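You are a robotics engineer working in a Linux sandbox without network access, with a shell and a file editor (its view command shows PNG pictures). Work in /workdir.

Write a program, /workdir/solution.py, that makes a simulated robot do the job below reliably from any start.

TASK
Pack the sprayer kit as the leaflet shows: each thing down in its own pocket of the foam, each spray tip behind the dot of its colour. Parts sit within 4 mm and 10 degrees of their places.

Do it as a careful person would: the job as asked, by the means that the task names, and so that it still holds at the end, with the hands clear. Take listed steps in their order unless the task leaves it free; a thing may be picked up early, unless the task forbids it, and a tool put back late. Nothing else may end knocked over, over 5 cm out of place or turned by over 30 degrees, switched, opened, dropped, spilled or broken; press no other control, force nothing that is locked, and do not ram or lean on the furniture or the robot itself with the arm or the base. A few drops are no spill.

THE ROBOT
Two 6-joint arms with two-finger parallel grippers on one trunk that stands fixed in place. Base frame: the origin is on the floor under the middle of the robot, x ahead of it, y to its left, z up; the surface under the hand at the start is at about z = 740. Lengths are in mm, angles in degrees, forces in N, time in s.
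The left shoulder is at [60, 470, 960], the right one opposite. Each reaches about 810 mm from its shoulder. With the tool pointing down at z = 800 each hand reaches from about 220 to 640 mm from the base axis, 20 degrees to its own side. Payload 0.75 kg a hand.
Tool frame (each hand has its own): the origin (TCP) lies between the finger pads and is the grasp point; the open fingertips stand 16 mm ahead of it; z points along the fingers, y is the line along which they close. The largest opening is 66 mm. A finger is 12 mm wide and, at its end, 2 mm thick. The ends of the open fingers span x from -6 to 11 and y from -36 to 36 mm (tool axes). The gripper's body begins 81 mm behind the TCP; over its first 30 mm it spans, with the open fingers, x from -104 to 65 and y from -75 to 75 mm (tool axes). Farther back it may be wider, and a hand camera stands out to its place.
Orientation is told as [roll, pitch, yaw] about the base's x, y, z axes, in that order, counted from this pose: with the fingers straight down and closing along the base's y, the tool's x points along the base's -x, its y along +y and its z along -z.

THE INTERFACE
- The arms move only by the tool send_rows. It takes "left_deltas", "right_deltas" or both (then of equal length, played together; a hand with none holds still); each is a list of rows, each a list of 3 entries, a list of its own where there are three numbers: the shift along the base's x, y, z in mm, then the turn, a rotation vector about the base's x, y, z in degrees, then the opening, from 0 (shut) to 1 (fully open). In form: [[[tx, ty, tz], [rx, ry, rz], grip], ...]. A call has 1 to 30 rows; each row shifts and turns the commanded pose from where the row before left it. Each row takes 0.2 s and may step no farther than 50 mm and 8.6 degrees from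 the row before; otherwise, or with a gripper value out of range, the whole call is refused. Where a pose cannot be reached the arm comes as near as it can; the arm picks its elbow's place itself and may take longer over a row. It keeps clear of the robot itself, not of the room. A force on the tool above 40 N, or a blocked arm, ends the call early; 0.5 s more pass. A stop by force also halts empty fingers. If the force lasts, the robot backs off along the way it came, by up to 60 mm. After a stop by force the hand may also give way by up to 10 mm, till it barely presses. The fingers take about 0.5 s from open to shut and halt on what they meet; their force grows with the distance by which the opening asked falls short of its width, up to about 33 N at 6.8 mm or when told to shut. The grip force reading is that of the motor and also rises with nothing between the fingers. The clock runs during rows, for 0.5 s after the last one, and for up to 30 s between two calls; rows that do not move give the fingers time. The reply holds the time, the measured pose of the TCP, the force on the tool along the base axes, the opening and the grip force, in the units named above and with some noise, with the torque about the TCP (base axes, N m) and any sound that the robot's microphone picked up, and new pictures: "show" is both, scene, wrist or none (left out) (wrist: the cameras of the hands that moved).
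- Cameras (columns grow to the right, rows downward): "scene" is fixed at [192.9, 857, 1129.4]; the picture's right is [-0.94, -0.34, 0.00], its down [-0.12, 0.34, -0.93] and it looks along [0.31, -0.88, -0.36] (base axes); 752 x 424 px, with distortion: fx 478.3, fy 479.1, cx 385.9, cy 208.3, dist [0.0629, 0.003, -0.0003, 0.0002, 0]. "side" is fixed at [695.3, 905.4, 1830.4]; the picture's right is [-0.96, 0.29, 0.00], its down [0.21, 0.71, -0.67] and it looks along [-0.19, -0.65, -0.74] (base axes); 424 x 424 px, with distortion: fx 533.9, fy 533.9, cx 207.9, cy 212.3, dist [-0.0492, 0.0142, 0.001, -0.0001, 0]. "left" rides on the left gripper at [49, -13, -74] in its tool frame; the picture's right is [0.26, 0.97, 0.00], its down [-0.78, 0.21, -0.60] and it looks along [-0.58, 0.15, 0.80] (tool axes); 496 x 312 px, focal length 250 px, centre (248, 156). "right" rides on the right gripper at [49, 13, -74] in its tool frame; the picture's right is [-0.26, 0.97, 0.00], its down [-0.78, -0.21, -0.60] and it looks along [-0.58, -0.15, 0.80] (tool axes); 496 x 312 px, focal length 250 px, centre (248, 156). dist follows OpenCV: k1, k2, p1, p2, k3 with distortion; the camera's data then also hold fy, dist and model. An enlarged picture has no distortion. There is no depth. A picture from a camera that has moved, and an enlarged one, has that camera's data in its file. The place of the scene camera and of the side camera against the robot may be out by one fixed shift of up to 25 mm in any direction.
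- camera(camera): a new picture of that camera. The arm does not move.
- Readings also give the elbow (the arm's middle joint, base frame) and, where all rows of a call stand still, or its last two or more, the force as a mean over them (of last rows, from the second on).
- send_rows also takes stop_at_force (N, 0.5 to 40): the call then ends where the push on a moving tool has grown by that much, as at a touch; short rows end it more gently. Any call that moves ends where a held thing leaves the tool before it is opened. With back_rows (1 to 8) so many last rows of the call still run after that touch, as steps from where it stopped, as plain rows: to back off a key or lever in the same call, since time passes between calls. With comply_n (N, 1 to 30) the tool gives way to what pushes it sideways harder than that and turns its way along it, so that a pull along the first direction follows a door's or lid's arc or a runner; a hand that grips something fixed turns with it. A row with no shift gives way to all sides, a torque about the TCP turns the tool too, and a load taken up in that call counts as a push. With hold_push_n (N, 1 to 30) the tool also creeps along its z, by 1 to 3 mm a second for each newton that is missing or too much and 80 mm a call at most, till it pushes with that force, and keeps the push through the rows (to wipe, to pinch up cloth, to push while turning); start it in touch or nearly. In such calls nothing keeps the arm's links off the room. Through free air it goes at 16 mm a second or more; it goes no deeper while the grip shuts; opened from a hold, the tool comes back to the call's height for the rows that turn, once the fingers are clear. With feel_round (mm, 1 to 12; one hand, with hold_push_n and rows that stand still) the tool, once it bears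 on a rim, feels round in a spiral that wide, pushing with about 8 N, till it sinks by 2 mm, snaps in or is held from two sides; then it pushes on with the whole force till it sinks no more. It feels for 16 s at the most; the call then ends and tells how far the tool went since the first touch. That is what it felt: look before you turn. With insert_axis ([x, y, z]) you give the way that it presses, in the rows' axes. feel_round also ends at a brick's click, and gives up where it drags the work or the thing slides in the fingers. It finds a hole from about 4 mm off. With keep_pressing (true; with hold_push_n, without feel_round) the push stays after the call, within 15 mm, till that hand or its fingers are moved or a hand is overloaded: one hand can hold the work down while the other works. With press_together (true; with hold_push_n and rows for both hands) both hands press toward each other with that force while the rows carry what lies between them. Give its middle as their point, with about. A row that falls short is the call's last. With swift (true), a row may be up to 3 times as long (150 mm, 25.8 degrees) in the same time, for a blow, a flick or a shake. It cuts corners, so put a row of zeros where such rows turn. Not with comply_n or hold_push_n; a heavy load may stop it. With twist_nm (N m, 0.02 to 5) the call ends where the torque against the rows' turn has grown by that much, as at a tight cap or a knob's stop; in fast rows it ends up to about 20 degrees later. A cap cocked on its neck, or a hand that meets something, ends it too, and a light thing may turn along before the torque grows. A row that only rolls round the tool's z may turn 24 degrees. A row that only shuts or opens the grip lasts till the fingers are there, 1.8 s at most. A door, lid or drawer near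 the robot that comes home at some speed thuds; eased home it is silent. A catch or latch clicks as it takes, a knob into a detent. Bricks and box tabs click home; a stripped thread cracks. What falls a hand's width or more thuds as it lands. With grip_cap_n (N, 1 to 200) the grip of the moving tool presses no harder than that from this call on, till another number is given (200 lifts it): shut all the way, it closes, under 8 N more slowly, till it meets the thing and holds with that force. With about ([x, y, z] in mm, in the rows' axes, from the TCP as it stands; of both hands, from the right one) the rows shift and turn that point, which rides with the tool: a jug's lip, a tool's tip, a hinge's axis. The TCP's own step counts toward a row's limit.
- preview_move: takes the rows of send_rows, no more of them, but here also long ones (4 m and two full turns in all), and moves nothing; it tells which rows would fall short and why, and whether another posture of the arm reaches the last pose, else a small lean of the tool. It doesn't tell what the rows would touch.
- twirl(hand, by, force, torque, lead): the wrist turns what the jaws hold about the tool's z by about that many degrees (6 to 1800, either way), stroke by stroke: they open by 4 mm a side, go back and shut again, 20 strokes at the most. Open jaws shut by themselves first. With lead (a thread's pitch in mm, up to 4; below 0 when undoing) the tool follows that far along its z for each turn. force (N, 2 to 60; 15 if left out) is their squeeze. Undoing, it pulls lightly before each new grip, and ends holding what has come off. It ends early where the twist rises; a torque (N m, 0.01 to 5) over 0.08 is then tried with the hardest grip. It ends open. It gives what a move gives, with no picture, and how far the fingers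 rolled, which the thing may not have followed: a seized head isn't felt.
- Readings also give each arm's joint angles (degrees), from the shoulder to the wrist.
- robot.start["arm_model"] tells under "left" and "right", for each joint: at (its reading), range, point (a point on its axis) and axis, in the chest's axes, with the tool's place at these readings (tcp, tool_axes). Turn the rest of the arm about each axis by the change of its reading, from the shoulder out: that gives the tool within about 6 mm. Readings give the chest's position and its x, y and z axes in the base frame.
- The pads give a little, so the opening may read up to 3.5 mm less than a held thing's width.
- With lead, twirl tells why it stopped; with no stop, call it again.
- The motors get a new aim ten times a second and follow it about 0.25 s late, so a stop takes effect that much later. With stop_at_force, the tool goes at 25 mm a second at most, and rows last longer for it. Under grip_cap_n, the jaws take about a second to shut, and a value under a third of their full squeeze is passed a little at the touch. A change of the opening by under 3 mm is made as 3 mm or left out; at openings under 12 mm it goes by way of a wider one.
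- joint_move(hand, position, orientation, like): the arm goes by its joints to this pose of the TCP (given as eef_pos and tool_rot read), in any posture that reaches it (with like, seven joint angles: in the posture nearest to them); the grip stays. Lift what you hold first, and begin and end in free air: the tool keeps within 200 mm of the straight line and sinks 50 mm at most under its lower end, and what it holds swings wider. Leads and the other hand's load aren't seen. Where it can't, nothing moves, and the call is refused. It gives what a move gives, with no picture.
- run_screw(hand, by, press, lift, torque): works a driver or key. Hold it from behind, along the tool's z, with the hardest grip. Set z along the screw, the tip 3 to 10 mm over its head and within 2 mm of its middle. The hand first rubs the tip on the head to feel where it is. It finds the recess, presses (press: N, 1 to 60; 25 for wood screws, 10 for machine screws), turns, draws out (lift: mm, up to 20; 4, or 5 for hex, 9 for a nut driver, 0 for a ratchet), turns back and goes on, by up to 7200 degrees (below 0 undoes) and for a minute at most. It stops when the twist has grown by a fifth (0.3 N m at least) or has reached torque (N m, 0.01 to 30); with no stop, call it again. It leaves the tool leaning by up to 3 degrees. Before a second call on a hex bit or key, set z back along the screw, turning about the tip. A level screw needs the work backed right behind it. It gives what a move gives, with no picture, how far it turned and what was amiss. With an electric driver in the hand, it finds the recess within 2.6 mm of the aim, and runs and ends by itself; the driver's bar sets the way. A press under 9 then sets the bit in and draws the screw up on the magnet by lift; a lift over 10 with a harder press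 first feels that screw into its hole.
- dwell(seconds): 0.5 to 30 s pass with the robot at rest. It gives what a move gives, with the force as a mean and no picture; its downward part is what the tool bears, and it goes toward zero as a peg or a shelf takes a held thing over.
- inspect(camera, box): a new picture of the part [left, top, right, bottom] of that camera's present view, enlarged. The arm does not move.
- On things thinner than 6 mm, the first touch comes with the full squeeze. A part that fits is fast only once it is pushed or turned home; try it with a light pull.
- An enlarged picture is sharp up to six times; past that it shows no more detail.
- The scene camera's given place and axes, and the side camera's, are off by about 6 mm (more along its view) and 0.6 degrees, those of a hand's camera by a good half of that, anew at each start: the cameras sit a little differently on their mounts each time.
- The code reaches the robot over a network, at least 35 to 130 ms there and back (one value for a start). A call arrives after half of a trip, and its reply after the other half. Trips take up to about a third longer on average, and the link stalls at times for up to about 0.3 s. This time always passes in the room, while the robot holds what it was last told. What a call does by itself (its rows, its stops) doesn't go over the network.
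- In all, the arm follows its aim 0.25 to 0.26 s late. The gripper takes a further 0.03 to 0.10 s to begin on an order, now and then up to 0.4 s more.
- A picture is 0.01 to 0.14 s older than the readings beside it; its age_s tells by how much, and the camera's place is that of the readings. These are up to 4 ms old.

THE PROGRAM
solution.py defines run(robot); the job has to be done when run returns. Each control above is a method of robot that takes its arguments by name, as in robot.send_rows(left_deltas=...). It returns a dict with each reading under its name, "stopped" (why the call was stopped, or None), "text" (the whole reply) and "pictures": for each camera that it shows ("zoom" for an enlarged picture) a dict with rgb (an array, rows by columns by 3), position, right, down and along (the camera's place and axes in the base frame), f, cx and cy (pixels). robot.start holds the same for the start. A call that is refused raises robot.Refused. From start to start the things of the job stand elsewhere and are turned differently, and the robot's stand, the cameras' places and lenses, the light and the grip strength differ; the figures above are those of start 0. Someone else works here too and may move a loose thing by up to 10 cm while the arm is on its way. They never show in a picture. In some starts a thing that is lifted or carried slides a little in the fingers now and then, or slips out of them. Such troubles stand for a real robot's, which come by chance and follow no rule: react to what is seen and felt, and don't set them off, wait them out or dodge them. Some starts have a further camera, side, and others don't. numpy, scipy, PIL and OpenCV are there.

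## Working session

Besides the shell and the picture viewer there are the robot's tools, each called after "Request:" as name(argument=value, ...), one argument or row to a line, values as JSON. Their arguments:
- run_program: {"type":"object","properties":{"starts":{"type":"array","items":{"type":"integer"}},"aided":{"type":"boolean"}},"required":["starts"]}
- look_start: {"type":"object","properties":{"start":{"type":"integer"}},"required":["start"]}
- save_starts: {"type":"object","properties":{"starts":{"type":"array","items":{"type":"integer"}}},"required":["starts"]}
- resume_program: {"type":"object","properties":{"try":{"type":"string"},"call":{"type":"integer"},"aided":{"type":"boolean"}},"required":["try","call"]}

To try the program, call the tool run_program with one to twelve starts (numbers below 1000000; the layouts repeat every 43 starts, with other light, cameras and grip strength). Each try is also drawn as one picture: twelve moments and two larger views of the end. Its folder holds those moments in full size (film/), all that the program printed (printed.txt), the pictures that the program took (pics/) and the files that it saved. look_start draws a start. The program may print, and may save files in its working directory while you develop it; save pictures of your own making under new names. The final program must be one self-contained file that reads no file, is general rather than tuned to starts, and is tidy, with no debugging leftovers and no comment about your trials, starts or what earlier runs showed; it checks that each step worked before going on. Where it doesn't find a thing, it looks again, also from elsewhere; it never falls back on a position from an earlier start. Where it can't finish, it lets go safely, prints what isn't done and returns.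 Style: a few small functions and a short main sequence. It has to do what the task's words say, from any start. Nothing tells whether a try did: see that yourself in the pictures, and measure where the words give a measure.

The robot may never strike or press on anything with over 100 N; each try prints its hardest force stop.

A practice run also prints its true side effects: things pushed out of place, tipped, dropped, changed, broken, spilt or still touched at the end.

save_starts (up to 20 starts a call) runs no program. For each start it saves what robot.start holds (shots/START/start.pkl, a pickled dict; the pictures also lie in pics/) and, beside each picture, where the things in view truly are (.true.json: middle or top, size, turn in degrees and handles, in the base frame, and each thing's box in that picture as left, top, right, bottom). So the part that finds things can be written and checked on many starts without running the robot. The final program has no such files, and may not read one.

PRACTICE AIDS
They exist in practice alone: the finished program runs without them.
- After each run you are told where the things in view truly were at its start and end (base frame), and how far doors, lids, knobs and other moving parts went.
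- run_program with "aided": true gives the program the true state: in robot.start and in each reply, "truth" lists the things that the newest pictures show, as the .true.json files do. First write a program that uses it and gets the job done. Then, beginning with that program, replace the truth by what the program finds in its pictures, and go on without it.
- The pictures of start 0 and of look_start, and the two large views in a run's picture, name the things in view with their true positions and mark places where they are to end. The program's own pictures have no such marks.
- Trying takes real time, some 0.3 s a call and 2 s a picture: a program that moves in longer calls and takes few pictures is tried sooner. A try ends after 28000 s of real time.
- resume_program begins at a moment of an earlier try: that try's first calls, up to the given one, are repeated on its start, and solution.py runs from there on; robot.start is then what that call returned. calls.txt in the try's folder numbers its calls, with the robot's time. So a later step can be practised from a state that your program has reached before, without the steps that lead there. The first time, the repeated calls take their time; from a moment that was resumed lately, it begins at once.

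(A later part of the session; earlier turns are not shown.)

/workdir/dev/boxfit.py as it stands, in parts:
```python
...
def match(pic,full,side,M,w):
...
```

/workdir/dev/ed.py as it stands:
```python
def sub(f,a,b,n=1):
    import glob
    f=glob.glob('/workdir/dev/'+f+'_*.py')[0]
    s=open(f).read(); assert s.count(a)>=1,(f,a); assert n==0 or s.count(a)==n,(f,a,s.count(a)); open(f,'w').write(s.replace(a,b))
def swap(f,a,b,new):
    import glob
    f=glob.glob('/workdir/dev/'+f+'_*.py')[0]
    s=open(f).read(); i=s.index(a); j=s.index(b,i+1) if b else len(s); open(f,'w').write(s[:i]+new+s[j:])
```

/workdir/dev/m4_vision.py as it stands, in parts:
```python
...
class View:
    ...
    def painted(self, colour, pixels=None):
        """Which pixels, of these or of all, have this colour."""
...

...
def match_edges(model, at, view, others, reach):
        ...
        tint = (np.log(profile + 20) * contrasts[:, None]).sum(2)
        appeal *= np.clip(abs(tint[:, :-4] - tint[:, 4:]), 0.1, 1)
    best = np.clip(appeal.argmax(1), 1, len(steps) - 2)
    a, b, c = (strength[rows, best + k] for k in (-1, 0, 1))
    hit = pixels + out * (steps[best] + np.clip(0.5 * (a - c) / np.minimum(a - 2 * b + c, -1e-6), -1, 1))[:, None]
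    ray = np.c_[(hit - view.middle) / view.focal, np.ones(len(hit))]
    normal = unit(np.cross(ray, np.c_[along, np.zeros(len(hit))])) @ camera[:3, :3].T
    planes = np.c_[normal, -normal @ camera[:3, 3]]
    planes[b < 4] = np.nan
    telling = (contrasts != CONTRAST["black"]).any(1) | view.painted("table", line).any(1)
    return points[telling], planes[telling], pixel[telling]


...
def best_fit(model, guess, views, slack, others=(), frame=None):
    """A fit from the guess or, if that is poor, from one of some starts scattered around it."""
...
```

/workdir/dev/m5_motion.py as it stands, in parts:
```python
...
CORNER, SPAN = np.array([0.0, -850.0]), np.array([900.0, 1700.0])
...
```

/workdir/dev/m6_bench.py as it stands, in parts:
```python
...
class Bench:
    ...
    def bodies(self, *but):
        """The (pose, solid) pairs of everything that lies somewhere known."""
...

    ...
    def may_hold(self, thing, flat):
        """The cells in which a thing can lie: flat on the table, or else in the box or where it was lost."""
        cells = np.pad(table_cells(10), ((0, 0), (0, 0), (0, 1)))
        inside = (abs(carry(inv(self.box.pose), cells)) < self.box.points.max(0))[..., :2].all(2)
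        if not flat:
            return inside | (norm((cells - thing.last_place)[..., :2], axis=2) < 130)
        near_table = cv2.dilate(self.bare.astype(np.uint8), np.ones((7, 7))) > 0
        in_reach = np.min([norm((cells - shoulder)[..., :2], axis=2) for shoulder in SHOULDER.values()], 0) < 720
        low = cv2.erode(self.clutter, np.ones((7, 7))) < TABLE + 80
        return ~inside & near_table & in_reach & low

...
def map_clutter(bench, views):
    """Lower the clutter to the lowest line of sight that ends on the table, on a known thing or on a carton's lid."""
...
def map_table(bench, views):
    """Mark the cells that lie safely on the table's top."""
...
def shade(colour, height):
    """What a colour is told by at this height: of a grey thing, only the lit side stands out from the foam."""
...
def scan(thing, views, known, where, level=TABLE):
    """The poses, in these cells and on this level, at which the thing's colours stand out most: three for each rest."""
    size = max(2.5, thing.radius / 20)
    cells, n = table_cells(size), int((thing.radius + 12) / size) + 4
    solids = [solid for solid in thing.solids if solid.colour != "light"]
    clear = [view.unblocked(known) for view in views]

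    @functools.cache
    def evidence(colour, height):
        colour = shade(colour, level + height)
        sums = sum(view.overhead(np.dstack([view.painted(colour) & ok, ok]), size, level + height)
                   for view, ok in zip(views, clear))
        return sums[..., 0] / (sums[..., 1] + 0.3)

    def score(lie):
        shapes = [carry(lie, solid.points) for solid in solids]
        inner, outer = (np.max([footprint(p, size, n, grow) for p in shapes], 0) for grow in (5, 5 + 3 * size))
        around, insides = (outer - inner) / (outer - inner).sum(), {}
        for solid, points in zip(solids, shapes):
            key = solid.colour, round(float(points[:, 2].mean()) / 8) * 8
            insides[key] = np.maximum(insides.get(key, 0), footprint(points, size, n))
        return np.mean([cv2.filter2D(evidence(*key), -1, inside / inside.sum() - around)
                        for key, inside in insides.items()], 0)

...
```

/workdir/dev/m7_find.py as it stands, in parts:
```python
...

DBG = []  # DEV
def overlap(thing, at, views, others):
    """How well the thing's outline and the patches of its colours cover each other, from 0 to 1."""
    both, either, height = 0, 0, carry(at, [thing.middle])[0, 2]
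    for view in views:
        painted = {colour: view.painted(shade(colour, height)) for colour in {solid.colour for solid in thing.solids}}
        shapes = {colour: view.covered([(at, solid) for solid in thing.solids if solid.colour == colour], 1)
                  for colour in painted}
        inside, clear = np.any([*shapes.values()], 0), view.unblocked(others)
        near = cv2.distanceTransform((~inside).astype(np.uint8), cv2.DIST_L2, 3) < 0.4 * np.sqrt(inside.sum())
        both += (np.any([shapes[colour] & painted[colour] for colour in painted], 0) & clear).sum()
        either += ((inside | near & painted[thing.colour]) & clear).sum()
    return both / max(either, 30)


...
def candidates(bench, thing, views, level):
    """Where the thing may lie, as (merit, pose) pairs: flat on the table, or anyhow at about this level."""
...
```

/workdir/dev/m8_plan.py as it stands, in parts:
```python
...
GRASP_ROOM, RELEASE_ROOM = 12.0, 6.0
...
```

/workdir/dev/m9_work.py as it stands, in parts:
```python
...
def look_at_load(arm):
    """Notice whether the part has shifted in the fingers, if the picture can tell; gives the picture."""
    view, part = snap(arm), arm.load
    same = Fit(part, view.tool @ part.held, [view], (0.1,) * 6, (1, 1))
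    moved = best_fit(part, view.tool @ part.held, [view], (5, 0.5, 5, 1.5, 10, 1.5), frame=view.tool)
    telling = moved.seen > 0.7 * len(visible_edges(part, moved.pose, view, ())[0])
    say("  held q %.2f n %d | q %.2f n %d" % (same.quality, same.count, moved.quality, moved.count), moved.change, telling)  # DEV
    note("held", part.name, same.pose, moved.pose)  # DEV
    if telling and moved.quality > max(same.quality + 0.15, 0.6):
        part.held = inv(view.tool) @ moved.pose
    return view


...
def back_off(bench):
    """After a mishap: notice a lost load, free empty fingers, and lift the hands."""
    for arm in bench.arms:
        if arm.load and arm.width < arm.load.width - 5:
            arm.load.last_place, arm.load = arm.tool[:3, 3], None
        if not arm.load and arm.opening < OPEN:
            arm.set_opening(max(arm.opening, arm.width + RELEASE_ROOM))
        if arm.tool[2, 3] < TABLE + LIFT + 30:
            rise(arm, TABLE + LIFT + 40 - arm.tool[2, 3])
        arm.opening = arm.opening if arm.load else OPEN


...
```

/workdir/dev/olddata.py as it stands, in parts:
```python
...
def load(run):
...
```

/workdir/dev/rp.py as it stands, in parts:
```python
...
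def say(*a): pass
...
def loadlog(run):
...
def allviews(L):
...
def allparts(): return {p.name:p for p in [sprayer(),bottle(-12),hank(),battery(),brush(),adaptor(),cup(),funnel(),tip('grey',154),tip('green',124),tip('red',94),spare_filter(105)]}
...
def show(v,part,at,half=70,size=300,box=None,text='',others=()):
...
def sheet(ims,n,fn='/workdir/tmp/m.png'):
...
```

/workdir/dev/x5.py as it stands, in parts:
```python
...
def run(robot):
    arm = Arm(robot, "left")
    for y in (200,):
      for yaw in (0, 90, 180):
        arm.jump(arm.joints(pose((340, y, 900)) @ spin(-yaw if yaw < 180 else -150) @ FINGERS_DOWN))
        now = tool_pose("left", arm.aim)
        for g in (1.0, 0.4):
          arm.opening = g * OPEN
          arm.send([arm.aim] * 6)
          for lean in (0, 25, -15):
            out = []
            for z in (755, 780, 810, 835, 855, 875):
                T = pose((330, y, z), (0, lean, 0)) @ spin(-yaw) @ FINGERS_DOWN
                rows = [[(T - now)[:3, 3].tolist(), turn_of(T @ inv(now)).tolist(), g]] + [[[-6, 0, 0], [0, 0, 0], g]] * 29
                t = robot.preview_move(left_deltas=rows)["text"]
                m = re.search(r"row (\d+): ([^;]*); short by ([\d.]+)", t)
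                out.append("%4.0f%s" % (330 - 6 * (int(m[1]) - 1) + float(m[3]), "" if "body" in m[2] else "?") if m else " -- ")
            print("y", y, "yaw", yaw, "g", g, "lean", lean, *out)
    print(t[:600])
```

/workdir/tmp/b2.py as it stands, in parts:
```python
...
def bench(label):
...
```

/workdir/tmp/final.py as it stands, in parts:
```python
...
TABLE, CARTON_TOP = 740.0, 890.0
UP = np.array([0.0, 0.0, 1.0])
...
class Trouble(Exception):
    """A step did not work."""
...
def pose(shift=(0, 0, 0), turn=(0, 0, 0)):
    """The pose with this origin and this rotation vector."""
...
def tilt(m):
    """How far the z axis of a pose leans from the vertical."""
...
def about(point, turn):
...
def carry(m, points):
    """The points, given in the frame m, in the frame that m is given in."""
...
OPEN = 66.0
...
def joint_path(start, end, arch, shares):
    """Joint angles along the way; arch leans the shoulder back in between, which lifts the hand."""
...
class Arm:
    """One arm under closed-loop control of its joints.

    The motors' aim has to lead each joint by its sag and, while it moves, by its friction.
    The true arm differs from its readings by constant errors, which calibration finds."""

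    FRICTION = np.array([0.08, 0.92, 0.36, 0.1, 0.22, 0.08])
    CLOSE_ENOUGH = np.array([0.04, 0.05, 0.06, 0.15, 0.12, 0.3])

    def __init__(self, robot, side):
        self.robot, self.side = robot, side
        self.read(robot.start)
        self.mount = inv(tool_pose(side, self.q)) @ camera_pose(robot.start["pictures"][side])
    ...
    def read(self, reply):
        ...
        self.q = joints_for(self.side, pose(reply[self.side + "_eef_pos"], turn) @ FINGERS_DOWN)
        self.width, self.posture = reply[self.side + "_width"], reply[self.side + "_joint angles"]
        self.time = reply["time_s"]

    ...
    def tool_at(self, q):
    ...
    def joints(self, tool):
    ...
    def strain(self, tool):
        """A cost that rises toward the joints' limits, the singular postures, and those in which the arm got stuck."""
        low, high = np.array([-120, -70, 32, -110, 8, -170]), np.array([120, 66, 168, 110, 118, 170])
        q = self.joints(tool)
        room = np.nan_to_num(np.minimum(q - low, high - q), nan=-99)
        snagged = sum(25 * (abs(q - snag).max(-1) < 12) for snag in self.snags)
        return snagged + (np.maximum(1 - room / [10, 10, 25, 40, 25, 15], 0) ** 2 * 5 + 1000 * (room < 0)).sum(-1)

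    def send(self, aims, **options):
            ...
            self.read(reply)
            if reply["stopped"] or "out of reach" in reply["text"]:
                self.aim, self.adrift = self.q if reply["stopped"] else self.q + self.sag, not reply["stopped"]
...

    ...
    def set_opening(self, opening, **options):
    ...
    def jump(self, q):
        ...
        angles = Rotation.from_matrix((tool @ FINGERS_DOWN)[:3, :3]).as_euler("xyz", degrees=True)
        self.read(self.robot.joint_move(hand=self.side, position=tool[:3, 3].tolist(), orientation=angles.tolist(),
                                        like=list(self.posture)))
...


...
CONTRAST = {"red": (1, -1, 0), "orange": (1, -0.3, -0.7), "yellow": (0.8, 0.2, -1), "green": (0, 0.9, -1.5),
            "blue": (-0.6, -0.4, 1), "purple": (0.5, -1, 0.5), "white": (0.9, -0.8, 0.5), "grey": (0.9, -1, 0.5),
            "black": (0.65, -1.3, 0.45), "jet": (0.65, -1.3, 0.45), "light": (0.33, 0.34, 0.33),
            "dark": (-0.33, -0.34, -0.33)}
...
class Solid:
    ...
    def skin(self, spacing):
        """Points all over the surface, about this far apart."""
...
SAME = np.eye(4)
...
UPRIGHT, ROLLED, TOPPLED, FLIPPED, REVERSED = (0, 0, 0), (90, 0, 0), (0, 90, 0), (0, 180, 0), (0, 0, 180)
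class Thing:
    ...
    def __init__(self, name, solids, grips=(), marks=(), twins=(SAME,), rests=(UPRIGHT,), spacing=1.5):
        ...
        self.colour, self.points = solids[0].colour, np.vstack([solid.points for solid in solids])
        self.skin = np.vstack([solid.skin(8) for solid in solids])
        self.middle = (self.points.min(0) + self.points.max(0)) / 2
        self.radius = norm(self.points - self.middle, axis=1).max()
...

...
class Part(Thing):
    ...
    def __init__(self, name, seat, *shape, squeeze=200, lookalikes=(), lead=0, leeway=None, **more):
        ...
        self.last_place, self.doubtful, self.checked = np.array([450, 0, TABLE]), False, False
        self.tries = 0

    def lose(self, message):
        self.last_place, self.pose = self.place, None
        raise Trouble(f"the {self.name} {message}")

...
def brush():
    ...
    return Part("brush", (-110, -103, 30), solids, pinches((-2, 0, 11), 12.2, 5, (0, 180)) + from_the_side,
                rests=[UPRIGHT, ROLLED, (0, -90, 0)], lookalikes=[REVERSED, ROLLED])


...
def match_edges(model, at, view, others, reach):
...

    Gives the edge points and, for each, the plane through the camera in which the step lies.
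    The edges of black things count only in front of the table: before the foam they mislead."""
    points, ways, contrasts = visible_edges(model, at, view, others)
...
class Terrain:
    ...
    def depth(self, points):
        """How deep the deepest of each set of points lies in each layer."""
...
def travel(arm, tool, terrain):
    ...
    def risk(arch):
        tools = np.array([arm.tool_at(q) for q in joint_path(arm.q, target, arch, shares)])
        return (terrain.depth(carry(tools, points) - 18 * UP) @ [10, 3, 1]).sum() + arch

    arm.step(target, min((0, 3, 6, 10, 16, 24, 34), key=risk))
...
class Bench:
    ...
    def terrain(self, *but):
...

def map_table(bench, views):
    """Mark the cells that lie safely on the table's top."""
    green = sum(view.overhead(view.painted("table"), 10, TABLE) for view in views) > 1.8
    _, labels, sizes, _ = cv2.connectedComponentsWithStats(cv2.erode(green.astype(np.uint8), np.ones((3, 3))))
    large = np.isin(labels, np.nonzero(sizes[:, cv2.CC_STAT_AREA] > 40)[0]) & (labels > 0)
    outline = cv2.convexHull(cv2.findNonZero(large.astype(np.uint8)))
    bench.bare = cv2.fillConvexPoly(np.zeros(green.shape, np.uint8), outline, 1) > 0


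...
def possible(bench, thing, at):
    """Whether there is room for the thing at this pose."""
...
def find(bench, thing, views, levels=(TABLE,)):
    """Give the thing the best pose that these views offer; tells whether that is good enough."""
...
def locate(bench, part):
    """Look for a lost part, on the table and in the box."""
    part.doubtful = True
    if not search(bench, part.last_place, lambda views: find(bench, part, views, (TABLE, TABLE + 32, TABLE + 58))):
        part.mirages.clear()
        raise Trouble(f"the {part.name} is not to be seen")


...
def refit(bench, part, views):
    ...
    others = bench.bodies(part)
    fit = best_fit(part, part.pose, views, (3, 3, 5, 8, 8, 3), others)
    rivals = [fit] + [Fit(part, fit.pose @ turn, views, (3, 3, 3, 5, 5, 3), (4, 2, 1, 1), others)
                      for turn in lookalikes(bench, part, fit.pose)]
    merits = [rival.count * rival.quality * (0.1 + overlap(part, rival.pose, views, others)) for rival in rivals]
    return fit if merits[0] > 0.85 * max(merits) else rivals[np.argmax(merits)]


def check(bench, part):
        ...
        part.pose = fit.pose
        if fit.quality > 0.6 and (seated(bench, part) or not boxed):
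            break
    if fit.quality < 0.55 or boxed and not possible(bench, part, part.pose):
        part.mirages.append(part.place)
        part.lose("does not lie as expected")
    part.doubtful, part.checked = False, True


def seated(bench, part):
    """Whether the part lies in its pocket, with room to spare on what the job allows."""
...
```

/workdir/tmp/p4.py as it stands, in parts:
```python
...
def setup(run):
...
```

```bash
cd /workdir && cat > tmp/n2.py <<'E'
import glob,re,collections,numpy as np
Q=collections.defaultdict(list); C=collections.defaultdict(list)
for f in sorted(glob.glob('/workdir/runs/03[1367]*/say.txt')):
    name=None
    for l in open(f):
        m=re.match(r'  check (.*) q (\S+) n (\d+)',l)
        if m and not (('216' in f and m[1]=='filter') or ('217' in f and m[1]=='adaptor')): Q[m[1]].append((float(m[2]),int(m[3]),f.split('/')[3]))
        m=re.match(r'(\w[\w ]*) (left|right) cost',l)
        if m: name=m[1]
        m=re.match(r'  close q (\S+) n (\d+)',l)
        if m and float(m[1])>0.5 and not (('216' in f and name=='filter') or ('217' in f and name=='adaptor')): C[name].append((float(m[1]),int(m[2])))
for k,v in Q.items(): v.sort(); print('%-10s'%k,len(v),'median %.2f'%v[len(v)//2][0],[(a,b,c[-3:]) for a,b,c in v[:4]],'| close',sorted(C[k])[:4])
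E
python3 tmp/n2.py; cat > tmp/n3.py <<'E'
exec(open('/workdir/dev/rp.py').read())
L=loadlog('037_start216'); b,V=allviews(L); sv=V[:24]
map_table(b,sv); map_clutter(b,sv)
i,j=((np.array([251,-333])-CORNER)/10).round().astype(int)
print(b.bare[i-4:i+5,j-4:j+5].astype(int)); print((b.clutter[i-5:i+6,j-5:j+6]-TABLE).astype(int))
E
python3 tmp/n3.py
```

```text
sprayer    55 median 0.92 [(0.88, 514, 't55'), (0.88, 560, 't46'), (0.88, 582, 't47'), (0.88, 920, 't20')] | close [(0.81, 188), (0.81, 193), (0.82, 193), (0.82, 226)]
bottle     114 median 0.99 [(0.84, 227, 't55'), (0.95, 255, 't47'), (0.96, 282, '221'), (0.96, 386, 't55')] | close [(0.98, 110), (0.98, 127), (0.98, 129), (0.98, 141)]
cable hank 72 median 0.92 [(0.85, 208, 't59'), (0.85, 209, 't59'), (0.86, 213, 't24'), (0.87, 482, '217')] | close [(0.83, 116), (0.87, 140), (0.87, 154), (0.89, 144)]
battery    50 median 0.99 [(0.95, 333, '220'), (0.95, 559, '220'), (0.96, 213, '220'), (0.97, 152, 't23')] | close [(0.86, 101), (0.9, 103), (0.93, 109), (0.93, 111)]
brush      90 median 0.94 [(0.85, 594, 't23'), (0.87, 212, 't24'), (0.87, 404, 't55'), (0.88, 215, '217')] | close [(0.89, 115), (0.91, 110), (0.92, 104), (0.93, 98)]
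adaptor    44 median 1.00 [(0.93, 369, 't23'), (0.95, 70, 't61'), (0.95, 354, 't58'), (0.96, 68, '220')] | close [(0.78, 121), (0.88, 136), (0.89, 94), (0.9, 96)]
cup        58 median 0.94 [(0.41, 176, 't58'), (0.41, 268, 't58'), (0.44, 175, 't58'), (0.46, 314, 't58')] | close [(0.68, 127), (0.71, 144), (0.74, 109), (0.75, 143)]
funnel     51 median 0.88 [(0.65, 279, '224'), (0.76, 45, '218'), (0.77, 96, 't47'), (0.78, 45, '219')] | close [(0.75, 15), (0.75, 15), (0.92, 110), (0.92, 110)]
grey tip   48 median 0.96 [(0.9, 261, 't21'), (0.9, 271, 't46'), (0.92, 240, '223'), (0.92, 269, 't21')] | close [(0.89, 80), (0.89, 85), (0.96, 147), (0.97, 151)]
green tip  48 median 0.92 [(0.84, 243, 't20'), (0.85, 253, '217'), (0.86, 257, 't46'), (0.86, 258, 't23')] | close [(0.9, 129), (0.91, 88), (0.95, 91), (0.96, 138)]
red tip    46 median 0.98 [(0.92, 277, '223'), (0.96, 277, '222'), (0.96, 280, '220'), (0.96, 288, 't20')] | close [(0.9, 130), (0.9, 130), (0.98, 94), (0.99, 151)]
filter     96 median 0.97 [(0.89, 254, 't46'), (0.9, 218, '223'), (0.9, 597, '223'), (0.91, 253, 't59')] | close [(0.83, 75), (0.84, 135), (0.85, 131), (0.85, 146)]
[[1 1 1 1 1 1 1 1 1]
 [1 1 1 1 1 1 1 1 1]
 [1 1 1 1 1 1 1 1 1]
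 [1 1 1 1 1 1 1 1 1]
 [1 1 1 1 1 1 1 1 1]
 [1 1 1 1 1 1 1 1 1]
 [1 1 1 1 1 1 1 1 1]
 [1 1 1 1 1 1 1 1 1]
 [1 1 1 1 1 1 1 1 1]]
[[  0   0   0   0   0   0   0   0   0   0   0]
 [105 115 115 115 105 105  95  95   0   0   0]
 [105 115 145 165 165 165 165 155 145   0   0]
 [105 125 145 165 195 215 215 215 215 205   0]
 [ 95 125 145 175 195 215 245 265 265 265   0]
 [105 125 155 175 195 225 245 265 265 265  95]
 [105 125 155 175 195 225 245 265 265 265 105]
 [105 125 155 175 205 225 245 245 245 125 125]
 [105 125 155 175 205 225 245 245 245 145 135]
 [105 125 145 175 205 215 215 215 145 145 135]
 [ 85  95  95  95 105 115 135 145 145 145 135]]
```

```bash
cd /workdir && d=$(ls -d runs/03[13]_start58); echo $d; grep -n 'cup' $d/say.txt | cut -c1-130 | head -20; grep -B12 -A3 'check funnel q 0.65' runs/037_start224/say.txt | cut -c1-130 | grep -v '  box'; ls dev; cat tmp/g1.py
```

```text
runs/031_start58 runs/033_start58
     (-0.7 0.0 -24.8)(-1.5 -0.1 -21.3)(-1.3 -0.1 -20.2)(-1.7 -0.5 -18.1)(-2.1 -0.8 -17.7)(-1.5 -0.7 -15.8)(0.2 -0.6 -13.6)(0.4 -0.
  held q 0.19 n 6 | q 1.00 n 22 [ 3.  -0.1 -2.3 -0.3 -5.7 -0.6 -0.7] False
     (-1.5 -0.5 -32.2)(-3.3 -0.9 -32.3)(-3.6 -1.3 -32.6)(-0.7 -0.7 -28.2)(0.1 -0.5 -27.0)(-0.0 -0.5 -26.8)(0.6 -0.6 -25.7)(0.3 -0.
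  held q 0.20 n 6 | q 1.00 n 24 [ 3.8 -0.1 -2.2 -0.1 -9.2 -0.4 -0.6] True
     (0.8 -0.2 -29.9)(-0.7 -0.1 -27.4)(-1.0 -0.3 -27.1)(0.2 -0.2 -23.4)(0.7 0.1 -21.5)(0.7 0.1 -20.3)(-0.3 -0.2 -17.2)(-0.4 -0.4 -
  tries 99
  held q 0.54 n 13 | q 0.97 n 28 [  2.3   0.1   0.1  -0.4 -10.1  -0.5  -0.7] True
TROUBLE the funnel does not go into its pocket 
  held q 1.00 n 29 | q 1.00 n 29 [ 0.1  0.1 -0.4 -0.2 -0.6 -0.1 -0.6] True
     (-0.7 -0.5 -14.6)(-0.1 -0.3 -11.9)(-0.2 -0.5 -10.8)(-0.0 -0.4 -8.3)(0.5 -0.2 -5.8)(-0.3 -0.0 -5.3)(-1.0 -0.0 -5.0)(-1.5 0.1 -
  check funnel q 0.65 n 279 [  2.2  11.   -6.3 -16.5  -0.8  -0.2  -0.1]
funnel right cost 2 total 2 lean 12  None
  close q 0.93 n 111 [-0.4  0.4  0.  -1.2 -0.1 -1.1 -0.3]
  close q 0.97 n 115 [ 0.6 -0.2 -0.2 -0.8  1.   7.1 -0.6]
base0.py
boxfit.py
drop.py
e1.py
e2.py
e3.py
e4.py
e5.py
e6.py
e7.py
e8.py
e9.py
ed.py
fitshape.py
ins.py
log.py
m0_head.py
m1_arm.py
m2_shapes.py
m3_kit.py
m4_vision.py
m5_motion.py
m6_bench.py
m7_find.py
m8_plan.py
m9_work.py
olddata.py
rp.py
st.sh
t1.py
tr.py
truth.py
u.py
v1.py
v2.py
v3.py
v4.py
x1.py
x2.py
x3.py
x4.py
x5.py
"g1.py run [name-filter] [max per name]: replay the finds of lost parts against the truth"
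exec(open('/workdir/dev/rp.py').read())
NAMES={'sprayer':'cordless','bottle':'refill','cable hank':'hank','battery':'battery','brush':'brush','adaptor':'adaptor','cup':'cup','funnel':'funnel','filter':'filter'}
def cases(run):
    L=loadlog(run); b,V=allviews(L); truth={}; state=None; lastpos=None
    b.parts=[sprayer(),bottle(-12),bottle(50),hank(),battery(),brush(),adaptor(),cup(),funnel(),tip('grey',154),tip('green',124),tip('red',94),spare_filter(105),spare_filter(145)]
    order=[l[2][0] for l in L if l[0]=='note' and l[1]=='find'][:15]; tips=[n for n in order if 'tip' in n]
    b.parts[9:12]=[tip(n.split()[0],x) for n,x in zip(tips,(154,124,94))]
    for i,l in enumerate(L):
        if l[0]!='note':
            if l[2].get('truth'):
                for n in {t['name'] for t in l[2]['truth']}: truth[n]=[t for t in l[2]['truth'] if t['name']==n]+[t for t in truth.get(n,[])[:12]]
            if l[0]=='send_rows' and (l[2].get('stopped') or 1): lp={s:np.array(l[2][s+'_eef_pos']) for s in('left','right') if s+'_deltas' in l[1]}
        elif l[1]=='found': state=list(l[2][0][1:]); b.board.pose=l[2][0][0]; b.clutter,b.bare=l[2][1:]; box=b.box.pose
        elif l[1]=='box': state=list(l[2][2]); box=l[2][1]
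        elif l[1]=='check' : state=list(l[2][4]); box=l[2][5]; k=[j for j,p in enumerate(state) if p is not None and np.allclose(p,l[2][1])][0]; state[k]=l[2][2]; cur=k; lastpos=carry(l[2][2],[b.parts[k].middle])[0] if lastpos is None else lastpos
        elif l[1] in('grip','close'):
            cur=min([j for j,p in enumerate(b.parts) if p.name==l[2][0]],key=lambda j:1e3 if state[j] is None else norm((state[j]-l[2][1])[:3,3])); lastpos=None if l[1]=='grip' else l[2][1][:3,3]
        elif l[1]=='drop': lastpos=list(lp.values())[0]
        elif l[1]=='find' and state is not None:
            if lastpos is None: lastpos=list(lp.values())[0]
            k=cur if b.parts[cur].name==l[2][0] else [j for j,p in enumerate(b.parts) if p.name==l[2][0]][0]
            if len(l[2])>3: state,box,lastpos,k=list(l[2][3]),l[2][4],l[2][5],l[2][6]
            for p,s in zip(b.parts,state): p.pose=s
            p=b.parts[k]; p.pose=None; p.last_place=lastpos; p.mirages=[]; b.box.pose=box
            T=[t for n in truth for t in truth[n][:1+('tip' in n)*2+(p.name in('bottle','filter'))] if NAMES.get(p.name,'tip') in n]
            T=sorted(T,key=lambda t:-min([norm(q.place-t['centre']) for q in b.parts if q.pose is not None and q.name.split()[-1]==p.name.split()[-1]]+[1e3]))[:1]
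            yield i,b,p,[v for v in V if v.i<i][-l[2][2]:],T[0]
            state[k]=l[2][1]
if __name__=='__main__':
    from collections import Counter
    for run in sys.argv[1].split(','):
        seen=Counter()
        for i,b,p,views,T in cases(run):
            if len(sys.argv)>2 and sys.argv[2] not in p.name: continue
            key=(p.name,tuple(np.round(np.array(T['centre'])/15))); seen[key]+=1
            if seen[key]>int((sys.argv+['','2'])[3] if len(sys.argv)>3 else 2): continue
            t0=time.process_time()
            C=sorted([c+(DBG[-1],) for lv in (TABLE,TABLE+32,TABLE+58) for c in candidates(b,p,views,lv)],key=lambda c:-c[0])
            d=[norm(carry(c[1],[p.middle])[0]-T['centre']) for c in C]
            good=[c for c,e in zip(C,d) if e<12]; bad=[c for c,e in zip(C,d) if e>=12]
            print(run[3:],i,p.name,len(views),'v | true','%.0f,%.0f,%.0f'%tuple(T['centre']),T['yaw'],T['tilt'],'| good','%.2f yaw %.0f tilt %.0f'%(good[0][0],np.degrees(np.arctan2(good[0][1][1,0],good[0][1][0,0])),tilt(good[0][1])) if good else '-',np.round(good[0][2][:3],2) if good else '','| bad %.2f'%bad[0][0] if bad else '',np.round(bad[0][2][:3],2) if bad else '','OK' if good and d[0]<12 and C[0][0]>0.22 else 'FALSE' if C[0][0]>0.22 else 'none','%.0fs'%(time.process_time()-t0),flush=True)grep: runs/031_start58: Is a directory
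grep: runs/033_start58/say.txt: No such file or directory
```

```bash
cd /workdir && grep -n 'cup' runs/031_start58/say.txt | cut -c1-130 | head -12; cat > tmp/n4.py <<'E'
exec(open('/workdir/dev/rp.py').read())
for run in sys.argv[1:]:
    L=loadlog(run); k=0
    for i,(n,a,r) in enumerate(L):
        if n=='send_rows' and (r['stopped'] or 'out of reach' in r['text']):
            s='left' if 'left_deltas' in a else 'right'; k+=1
            if k>3: break
            prev=[l[2] for l in L[:i] if l[0] in('send_rows','joint_move') and s+'_eef_pos' in l[2]][-1]
            print(run,i,s,len(a[s+'_deltas']),'from',prev[s+'_eef_pos'],np.round(prev[s+'_joint angles']),'to',r[s+'_eef_pos'],np.round(r[s+'_joint angles']),'sum',np.sum([x[0] for x in a[s+'_deltas']],0).round(),'\n   ',r['text'][:330].replace('\n',' '))
E
python3 tmp/n4.py 037_start220 037_start221 037_start217; grep -B8 -A8 'TROUBLE something' runs/037_start221/say.txt | cut -c1-140
```

```text
11:  find cup 0.59 (array([ 575.8, -423. ,  761. ]), 0) [0.59, 0.58, 0.13, 0.11, 0.03, 0.03]
191:cup right cost 0 total 43 lean 0 ('stop', array([366., -98., 740.]), 0) None
199:  check cup q 0.93 n 514 [-0.1 -0.6  0.2 -0.  -0.6  0.2 -0. ]
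200:cup left cost 3 total 3 lean 25  None
215:  check cup q 0.44 n 175 [ -3.7   0.1  -7.9 -10.5  18.4  -0.5   0.4]
222:  check cup q 0.41 n 268 [ 0.6  0.6 -8.5 -2.5 -1.6 -0.2  0.5]
223:TROUBLE the cup does not lie as expected 
224:  find cup 0.47 (array([411.2, 231.3, 789.8]), 139) [0.47, 0.29, 0.28, 0.2, 0.2, 0.19]
229:  check cup q 0.98 n 477 [ 0.   0.1 -0.1 -0.1 -0.2  0.3 -0.1]
236:  check cup q 0.98 n 762 [ 0.   0.1 -0.   0.1  0.1 -0.1 -0.1]
237:cup left cost 2 total 2 lean 13  None
252:  check cup q 0.41 n 176 [ 1.  -1.  -3.  -9.2 -2.2 -0.7  0.7]
037_start220 378 left 6 from [244.6, 217.6, 780.1] [ 58.  22.   0. 122.  -9.  47. -23.] to [243.9, 218.1, 770.2] [ 58.  23.   0. 122.  -9.  45. -23.] sum [ -1.   3. -18.] 
    time_s: 624.4 left_eef_pos: [243.9, 218.1, 770.2] left_tool_rot: [0.7, 11.9, -87.7] left_ft_force: [1.3, -2.1, 5.1] left_torque: [0.3, 0.2, 0.1] left_width: 47.9 left_grasp_force: 0.0 left_joint angles: [58.0, 23.4, 0.0, 121.6, -9.1, 45.4, -22.8] left_elbow: [152.0, 323.0, 1212.1] left hand out of reach, approached as far as the
037_start220 398 left 6 from [244.2, 217.3, 780.5] [ 58.  23.   0. 119.  -8.  51. 156.] to [244.2, 217.6, 769.1] [ 58.  25.   0. 119.  -8.  49. 157.] sum [  0.  -0. -19.] 
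    time_s: 662.4 left_eef_pos: [244.2, 217.6, 769.1] left_tool_rot: [0.9, -14.2, 92.8] left_ft_force: [1.3, -2.6, 6.1] left_torque: [0.31, 0.23, 0.07] left_width: 51.7 left_grasp_force: 0.1 left_joint angles: [57.8, 25.1, 0.0, 119.2, -8.2, 48.8, 156.7] left_elbow: [157.1, 317.0, 1205.9] left hand out of reach, approached as far as 
037_start221 817 right 3 from [334.0, -306.3, 767.2] [  27.   44.    0.   94.    6.   84. -163.] to [334.2, -308.5, 768.0] [  27.   44.    0.   94.    6.   85. -162.] sum [0. 0. 0.] 
    time_s: 1075.8 left_eef_pos: [276.4, 423.4, 1097.9] left_tool_rot: [0.1, -2.3, -5.7] left_ft_force: [0.3, -0.8, -0.6] left_mean force: [-0.05, -0.07, 0.02] left_torque: [-0.01, 0.02, 0.01] left_width: 65.7 left_grasp_force: 0.0 left_joint angles: [12.4, -27.1, 0.0, 108.8, -0.3, 96.0, 6.6] left_elbow: [-20.9, 488.0, 1254.0] right
037_start217 695 right 3 from [427.5, -291.2, 807.8] [ 33.  32.   0.  96. -16.  65. -47.] to [428.6, -292.1, 812.8] [ 33.  32.   0.  96. -16.  65. -48.] sum [0. 0. 0.] 
    time_s: 1058.2 left_eef_pos: [278.7, 430.1, 1095.3] left_tool_rot: [2.0, -3.1, 1.4] left_ft_force: [0.1, -0.1, 0.6] left_mean force: [0.68, -0.08, -0.01] left_torque: [-0.01, 0.03, -0.01] left_width: 66.0 left_grasp_force: 0.1 left_joint angles: [12.7, -27.2, 0.0, 109.4, -2.7, 95.3, 13.8] left_elbow: [-22.0, 489.2, 1253.9] right
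037_start217 791 left 25 from [278.4, 430.2, 1095.4] [ 13. -27.   0. 109.  -3.  95.  14.] to [117.7, 479.2, 1144.2] [ 12. -48.   0. 111.  -8. 126.  11.] sum [  -9.   26. -106.] 
    time_s: 1239.1 left_eef_pos: [117.7, 479.2, 1144.2] left_tool_rot: [8.3, 7.2, 3.3] left_ft_force: [4.5, -3.1, 7.3] left_torque: [-0.11, -0.34, -0.06] left_width: 66.0 left_grasp_force: 0.1 left_joint angles: [12.1, -47.8, 0.0, 111.1, -7.5, 125.5, 10.9] left_elbow: [-117.9, 508.0, 1206.0] left hand out of reach, approached as far
037_start217 853 left 25 from [280.8, 425.9, 1099.3] [ 14. -27.   0. 108.  -3.  96.  15.] to [118.9, 475.7, 1143.7] [ 15. -48.   0. 111.  -7. 126.  13.] sum [ -13.   31. -109.] 
    time_s: 1416.7 left_eef_pos: [118.9, 475.7, 1143.7] left_tool_rot: [8.4, 7.0, 3.0] left_ft_force: [5.0, -2.1, 7.3] left_torque: [-0.12, -0.3, -0.1] left_width: 66.0 left_grasp_force: 0.1 left_joint angles: [14.6, -47.5, 0.0, 111.1, -7.2, 125.5, 13.3] left_elbow: [-114.9, 516.1, 1206.0] left hand out of reach, approached as far a
  box  q 0.88 n 272 [ 0.3 -0.2 -0.1  0.1  0.   0.2  0.1]
  box  q 0.96 n 311 [ 0.2 -0.1 -0.  -0.   0.  -0.1  0.1]
  rivals [28. 14.]
  check red tip q 0.99 n 285 [-0.   1.3  0.9  0.8  0.3  0.  -0. ]
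  check filter q 0.95 n 447 [ 0.2 -0.   0.4  1.5  1.  -0.   0.4]
filter right cost 31 total 31 lean 43  None
  close q 0.88 n 101 [ 0.3 -0.1  0.   0.2 -1.   0.5  0.6]
  close q 0.88 n 89 [ 5.6  0.1  0.1 -0.   0.5 -2.4  0.3]
TROUBLE something is in the way of the right hand 
TROUBLE the right arm was stopped: stopped in row 1 (right hand): the force on the tool passed its limit at 48 N (the readings are from afte
  check filter q 0.96 n 470 [-6.5 -0.1 -0.   1.7 -0.9  2.   0.4]
filter right cost 5 total 48 lean 44 ('stop', array([ 562., -528.,  740.]), 0) None
  close q 0.87 n 139 [ 0.7  0.4  0.9 -0.2  1.3  0.2  0.3]
  close q 0.97 n 157 [-0.1 -0.2  0.3 -0.2  1.2 -0.1  0.2]
  grip 16.5/18.0 q 0.98 n 107 [ 0.3 -0.1 -0.  -0.  -0.1 -0.2 -0. ] [-0.8 -0.3  0.3]
  held q 1.00 n 109 | q 0.99 n 107 [-0.5 -0.1  0.9  0.1  0.2  0.4  0.1] True
  held q 0.98 n 107 | q 0.96 n 105 [-0.5 -0.1  0.8  0.2  0.1 -0.1 -0. ] True
```

```bash
cd /workdir && python3 - <<'E'
exec(open('dev/ed.py').read())
# colours that tell a thing
sub('m3','''        self.skin = np.vstack([solid.skin(8) for solid in solids])
''','''        self.coloured = [solid for solid in solids if solid.colour != "light"]
        self.skin = np.vstack([solid.skin(8) for solid in solids])
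''')
sub('m6','''    solids = [solid for solid in thing.solids if solid.colour != "light"]
''','')
sub('m6','shapes = [carry(lie, solid.points) for solid in solids]','shapes = [carry(lie, solid.points) for solid in thing.coloured]')
sub('m6','for solid, points in zip(solids, shapes):','for solid, points in zip(thing.coloured, shapes):')
sub('m7','''        painted = {colour: view.painted(shade(colour, height)) for colour in {solid.colour for solid in thing.solids}}
''','''        painted = {colour: view.painted(shade(colour, height)) for colour in {solid.colour for solid in thing.coloured}}
''')
sub('m3','''                rests=[UPRIGHT, ROLLED, (0, -90, 0)], lookalikes=[REVERSED, ROLLED])''','''                twins=[SAME, about((0, 0, 8.05), (180, 0, 0))], rests=[UPRIGHT, ROLLED, (0, -90, 0)],
                lookalikes=[REVERSED, ROLLED])''')
sub('m9','''    if telling and moved.quality > max(same.quality + 0.15, 0.6):''','''    if moved.quality > max(same.quality + (0.15 if telling else 0.45), 0.6):''')
sub('m9','''        if not arm.load and arm.opening < OPEN:
            arm.set_opening(max(arm.opening, arm.width + RELEASE_ROOM))
''','''        if not arm.load and arm.opening == 0:
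            arm.set_opening(arm.width + RELEASE_ROOM)
''')
sub('m6','''        low = cv2.erode(self.clutter, np.ones((7, 7))) < TABLE + 80
''','''        low = cv2.erode(self.clutter, np.ones((2 * int(thing.radius / 10) + 5,) * 2)) < TABLE + 80
''')
E
cat > tmp/n5.py <<'E'
"overlap of all logged checks"
exec(open('/workdir/dev/rp.py').read())
import collections
R=collections.defaultdict(list); P=allparts()
for run in sys.argv[1:]:
    L=loadlog(run); b,V=allviews(L)
    for i,l in enumerate(L):
        if l[0]=='note' and l[1]=='check':
            n=l[2]; vs=[v for v in V if v.i<i][-len(n[3]):]
            for v,o in zip(vs,n[3]): v.offset=o
            R[n[0]+('*' if (run,n[0]) in(('037_start216','filter'),('037_start217','adaptor')) else '')].append((round(overlap(P[n[0]],n[2],vs,()),2),run[-3:]))
for k,v in R.items(): v.sort(); print('%-11s'%k,len(v),v[len(v)//2][0],' '.join('%.2f/%s'%x for x in (v[:5] if '*' not in k else v[::2])))
E
python3 tmp/n5.py 036_start2{0,1,2,3,4,5} 037_start2{15,16,17,18,19,20,21,22,23,24}
```

```text
sprayer     38 0.66 0.56/t21 0.57/221 0.58/216 0.58/219 0.60/216
bottle      80 0.63 0.39/217 0.44/217 0.49/216 0.49/217 0.49/219
cable hank  44 0.6 0.24/217 0.38/224 0.46/217 0.50/223 0.51/216
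battery     36 0.85 0.54/221 0.76/217 0.76/217 0.77/215 0.78/218
brush       52 0.78 0.54/217 0.66/218 0.66/221 0.66/t23 0.66/t24
adaptor     31 0.37 0.29/t24 0.30/221 0.31/215 0.32/222 0.33/219
cup         36 0.78 0.70/223 0.72/217 0.72/220 0.73/216 0.73/220
funnel      34 0.76 0.69/223 0.70/222 0.70/223 0.71/221 0.71/t22
grey tip    34 0.25 0.16/216 0.18/222 0.20/t22 0.21/t25 0.23/218
green tip   35 0.44 0.29/223 0.30/t25 0.33/t23 0.36/221 0.37/222
red tip     32 0.68 0.63/t23 0.64/219 0.65/222 0.65/t22 0.65/t22
filter      67 0.64 0.31/t21 0.37/t21 0.38/217 0.43/220 0.43/222
filter*     19 0.0 0.00/216 0.00/216 0.00/216 0.00/216 0.00/216 0.00/216 0.00/216 0.04/216 0.05/216 0.64/216
adaptor*    12 0.37 0.00/217 0.00/217 0.31/217 0.37/217 0.39/217 0.42/217
```

```bash
cd /workdir && cat > tmp/n6.py <<'E'
"n6.py run name k: refit of the k-th check"
exec(open('/workdir/tmp/p4.py').read().split("if __name__")[0])
run,name=sys.argv[1:3]; L=loadlog(run); b=setup(run); b2,V=allviews(L); ims=[]
for k in map(int,sys.argv[3:]):
    i,n=[(i,l[2]) for i,l in enumerate(L) if l[0]=='note' and l[1]=='check' and l[2][0]==name][k]; b.box.pose=n[5]
    for p,s in zip(b.parts,n[4]):
        p.pose=s
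        if s is not None and np.allclose(s,n[1]): part=p
    vs=[v for v in V if v.i<i][-len(n[3]):]
    for v,o in zip(vs,n[3]): v.offset=o
    for slack in [(3,3,5,8,8,3),(8,8,8,20,20,10)]:
        t=time.process_time(); f=best_fit(part,part.pose,vs,slack,b.bodies(part)); print(k,slack,'q %.2f n %d'%(f.quality,f.count),f.change.round(0),round(tilt(f.pose)),'%.1fs'%(time.process_time()-t))
    part.last_place=part.place; part.pose=None
    C=sorted([c+(DBG[-1],) for lv in (TABLE+32,TABLE+58) for c in candidates(b,part,vs,lv)],key=lambda c:-c[0])
    for c in C[:3]: print('   cand %.2f'%c[0],carry(c[1],[part.middle])[0],round(tilt(c[1])),np.round(c[2],2))
    ims+=[show(v,part,at,size=200) for at in (f.pose,C[0][1]) for v in vs[:3]]
sheet(ims,6)
E
python3 tmp/n6.py 037_start217 adaptor 0 1 3 5 9
```

```text
0 (3, 3, 5, 8, 8, 3) q 0.68 n 45 [-5. -5. 13. 16. 17. -3. -2.] 24 0.9s
0 (8, 8, 8, 20, 20, 10) q 1.00 n 44 [ 3.  1.  8. -2. 33. -0.  0.] 33 0.4s
   cand 0.07 [ 416.62 -277.54  833.9 ] 77 [ 0.95 57.    0.31  1.  ]
   cand 0.06 [ 358.89 -281.5   824.43] 80 [ 0.93 39.    0.43  1.  ]
   cand 0.06 [ 367.56 -278.45  827.68] 77 [ 0.74 56.    0.47  1.  ]
1 (3, 3, 5, 8, 8, 3) q 0.62 n 81 [ 1. -9. 12.  5.  1. -1. -2.] 5 1.4s
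1 (8, 8, 8, 20, 20, 10) q 0.68 n 67 [ 10.  -2.  18.  24. -43.  12.  -1.] 49 1.5s
   cand 0.07 [ 414.93 -198.22  849.26] 89 [ 0.95 54.    0.36  1.  ]
   cand 0.04 [ 395.18 -302.15  816.13] 93 [ 0.6 83.   0.3  1. ]
   cand 0.03 [ 378.59 -199.34  860.57] 86 [ 0.8  24.    0.52  1.  ]
3 (3, 3, 5, 8, 8, 3) q 0.62 n 101 [ 1.  5.  4. 16.  1.  1.  0.] 21 1.6s
3 (8, 8, 8, 20, 20, 10) q 0.67 n 111 [ 5.  5.  5. 17.  1.  1. -1.] 23 1.6s
   cand 0.12 [ 518.04 -187.42  786.3 ] 92 [ 0.89 88.    0.4   1.  ]
   cand 0.08 [ 505.25 -200.52  823.87] 89 [ 0.74 87.    0.39  1.  ]
   cand 0.05 [ 343.94 -233.33  821.68] 110 [ 0.89 40.    0.38  1.  ]
5 (3, 3, 5, 8, 8, 3) q 0.64 n 39 [  5.  15.  -3.  38. -10.   4.  -0.] 59 1.6s
5 (8, 8, 8, 20, 20, 10) q 0.76 n 68 [-12.  14.  -3.  38.  -9.  -2.  -0.] 60 1.6s
   cand 0.04 [ 321.48 -224.41  776.29] 32 [ 0.85 28.    0.44  1.  ]
   cand 0.04 [ 321.48 -224.41  776.29] 32 [ 0.85 28.    0.44  1.  ]
   cand 0.04 [ 504.17 -198.18  809.65] 107 [ 0.75 57.    0.27  1.  ]
9 (3, 3, 5, 8, 8, 3) q 0.94 n 103 [ 0. -1.  1.  1.  0. -0.  0.] 85 0.1s
9 (8, 8, 8, 20, 20, 10) q 0.94 n 103 [ 0. -1.  1.  1.  0. -0.  0.] 85 0.1s
   cand 0.05 [206.35 353.3  817.58] 13 [ 0.75 61.    0.28  1.  ]
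   cand 0.05 [206.35 353.3  817.58] 13 [ 0.75 61.    0.28  1.  ]
   cand 0.04 [208.47 368.02 837.95] 83 [ 0.77 47.    0.34  1.  ]
```

```bash
cd /workdir && cp dev/m4_vision.py tmp/m4.bak && python3 - <<'E'
exec(open('dev/ed.py').read())
sub('m4','''    planes[b < 4] = np.nan
    telling = (contrasts != CONTRAST["black"]).any(1) | view.painted("table", line).any(1)
''','''    black = (contrasts == CONTRAST["black"]).all(1)
    planes[(b < 4) | black & (drop[rows, best] < 0)] = np.nan
    telling = ~black | (reach > 4) | view.painted("table", line).any(1)
''')
E
python3 tmp/n6.py 037_start217 adaptor 0 1 3 5 9
```

```text
0 (3, 3, 5, 8, 8, 3) q 0.66 n 29 [  1.   3.   5. -32.  -4.  -2.  -2.] 33 1.1s
0 (8, 8, 8, 20, 20, 10) q 1.00 n 44 [ 3.  1.  8. -2. 33. -0.  0.] 33 0.5s
   cand 0.06 [ 350.27 -287.52  835.29] 58 [ 0.86 36.    0.5   1.  ]
   cand 0.04 [ 366.93 -227.75  809.47] 66 [ 0.96 24.    0.37  1.  ]
   cand 0.03 [ 382.66 -228.04  784.99] 27 [ 1.   22.    0.28  1.  ]
1 (3, 3, 5, 8, 8, 3) q 0.45 n 50 [ 3. -1.  3. -5. 26.  2.  1.] 26 1.4s
1 (8, 8, 8, 20, 20, 10) q 1.00 n 88 [ 3.  0.  8. -3. 34.  0.  0.] 34 0.7s
   cand 0.04 [ 409.13 -170.91  821.04] 20 [ 0.88 43.    0.23  1.  ]
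   cand 0.04 [ 409.13 -170.91  821.04] 20 [ 0.88 43.    0.23  1.  ]
   cand 0.04 [ 465.55 -195.01  827.51] 60 [ 0.87 71.    0.17  1.  ]
3 (3, 3, 5, 8, 8, 3) q 0.65 n 112 [-2.  4.  4. 16. -2.  3. -1.] 21 1.5s
3 (8, 8, 8, 20, 20, 10) q 0.63 n 108 [-9.  4.  4. 18. -1.  4. -1.] 23 1.5s
   cand 0.07 [ 328.57 -288.78  795.09] 75 [ 0.97 33.    0.5   1.  ]
   cand 0.06 [ 344.39 -230.8   822.34] 112 [ 0.96 43.    0.38  1.  ]
   cand 0.06 [ 321.2  -282.77  813.79] 61 [ 0.83 50.    0.38  1.  ]
5 (3, 3, 5, 8, 8, 3) q 0.41 n 93 [-0.  3. -9. -3. -2. -2. -1.] 18 1.7s
5 (8, 8, 8, 20, 20, 10) q 0.54 n 100 [ 13.   7.   5. -34.   1.   0.  -1.] 13 1.7s
   cand 0.05 [ 399.33 -181.23  824.49] 10 [ 0.95 42.    0.28  1.  ]
   cand 0.05 [ 399.33 -181.23  824.49] 10 [ 0.95 42.    0.28  1.  ]
   cand 0.04 [ 328.59 -221.97  789.62] 29 [ 0.92 24.    0.44  1.  ]
9 (3, 3, 5, 8, 8, 3) q 0.46 n 36 [-1.  3. 15. -3. -1.  2.  0.] 89 1.0s
9 (8, 8, 8, 20, 20, 10) q 0.51 n 66 [ 1. -3.  6. 10.  1.  5.  0.] 77 1.0s
   cand 0.05 [195.95 351.41 824.39] 95 [ 0.88 35.    0.42  1.  ]
   cand 0.04 [194.69 358.02 824.61] 105 [ 0.83 30.    0.46  1.  ]
   cand 0.03 [251.   333.72 877.69] 91 [ 1.   23.    0.29  1.  ]
```

```bash
cd /workdir && python3 - <<'E'
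exec(open('dev/ed.py').read())
sub('m4','''    The edges of black things count only in front of the table: before the foam they mislead."""''','''    Before the foam, the edges of black things are too vague for a close match."""''')
sub('m7','''    fit = best_fit(part, part.pose, views, (3, 3, 5, 8, 8, 3), others)
    rivals''','''    fit = best_fit(part, part.pose, views, (3, 3, 5, 8, 8, 3), others)
    if fit.quality < CONVINCING:
        fit = max(fit, best_fit(part, part.pose, views, (8, 8, 8, 20, 20, 10), others), key=lambda fit: fit.quality)
    rivals''')
sub('m7','''        if fit.quality > 0.6 and (seated(bench, part) or not boxed):
            break
    if fit.quality < 0.55 or boxed and not possible(bench, part, part.pose):
        part.mirages.append(part.place)
        part.lose("does not lie as expected")
''','''        if fit.quality > CONVINCING and (seated(bench, part) or not boxed):
            break
    poor = fit.quality < max(CONVINCING - 0.05 * part.losses, 0.55) or overlap(part, part.pose, views, ()) < 0.08
    if poor or boxed and not possible(bench, part, part.pose):
        part.lose("does not lie as expected", mirage=True)
''')
sub('m7','''DBG = []  # DEV
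''','''DBG = []  # DEV
CONVINCING = 0.75


''')
sub('m3','''        self.tries = 0

    def lose(self, message):
        self.last_place, self.pose = self.place, None
''','''        self.tries, self.losses = 0, 0

    def lose(self, message, mirage=False):
        """Forget the pose. After a mirage, the next search leans toward other places."""
        self.mirages += [self.place] * mirage
        self.last_place, self.pose, self.losses = self.place, None, self.losses + 1
''')
sub('m9','''        part.doubtful = True
        raise Trouble(f"there is no hold on the {part.name}")
''','''        part.lose("offers no hold where it was seen", mirage=True)
''')
sub('m9','''    map_table(bench, views)
    for thing in [bench.board] + sorted(bench.parts, key=lambda part: -part.radius):
        thing.doubtful = find(bench, thing, views) and tilt(thing.pose) > 20
    map_clutter(bench, views)
''','''    map_table(bench, views)
    find(bench, bench.board, views)
    map_clutter(bench, views)
    for part in sorted(bench.parts, key=lambda part: -part.radius):
        part.doubtful = find(bench, part, views) and tilt(part.pose) > 20
    map_clutter(bench, views)
''')
sub('m1','''    FRICTION = np''','''    LOWEST, HIGHEST = np.array([-120, -70, 32, -110, 8, -170]), np.array([120, 66, 168, 110, 118, 170])
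    FRICTION = np''')
sub('m1','''        low, high = np.array([-120, -70, 32, -110, 8, -170]), np.array([120, 66, 168, 110, 118, 170])
        q = self.joints(tool)
        room = np.nan_to_num(np.minimum(q - low, high - q), nan=-99)
''','''        q = self.joints(tool)
        room = np.nan_to_num(np.minimum(q - self.LOWEST, self.HIGHEST - q), nan=-99)
''')
sub('m5','''        tools = np.array([arm.tool_at(q) for q in joint_path(arm.q, target, arch, shares)])
        return (terrain.depth(carry(tools, points) - 18 * UP) @ [10, 3, 1]).sum() + arch
''','''        path = joint_path(arm.q, target, arch, shares)
        if arch and (path != path.clip(arm.LOWEST - 3, arm.HIGHEST + 3)).any():
            return np.inf
        return (terrain.depth(carry(np.array([*map(arm.tool_at, path)]), points) - 18 * UP) @ [10, 3, 1]).sum() + arch
''')
E
./final.sh tmp/final.py; python3 - <<'E'
import pickle,glob
s=pickle.load(open(glob.glob('/workdir/shots/*/start.pkl')[0],'rb'))
print([j['range'] for j in s['arm_model']['left']['joints']] if 'joints' in s['arm_model']['left'] else s['arm_model']['left'].keys())
E
```

```text
once: ['run']
never read: set()
1671 lines; blank runs: [] sections [3, 3, 3, 3, 3, 3, 3, 3, 3, 3, 3, 3]
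dict_keys(['at', 'range', 'point', 'axis', 'slides', 'tcp', 'tool_axes'])
```

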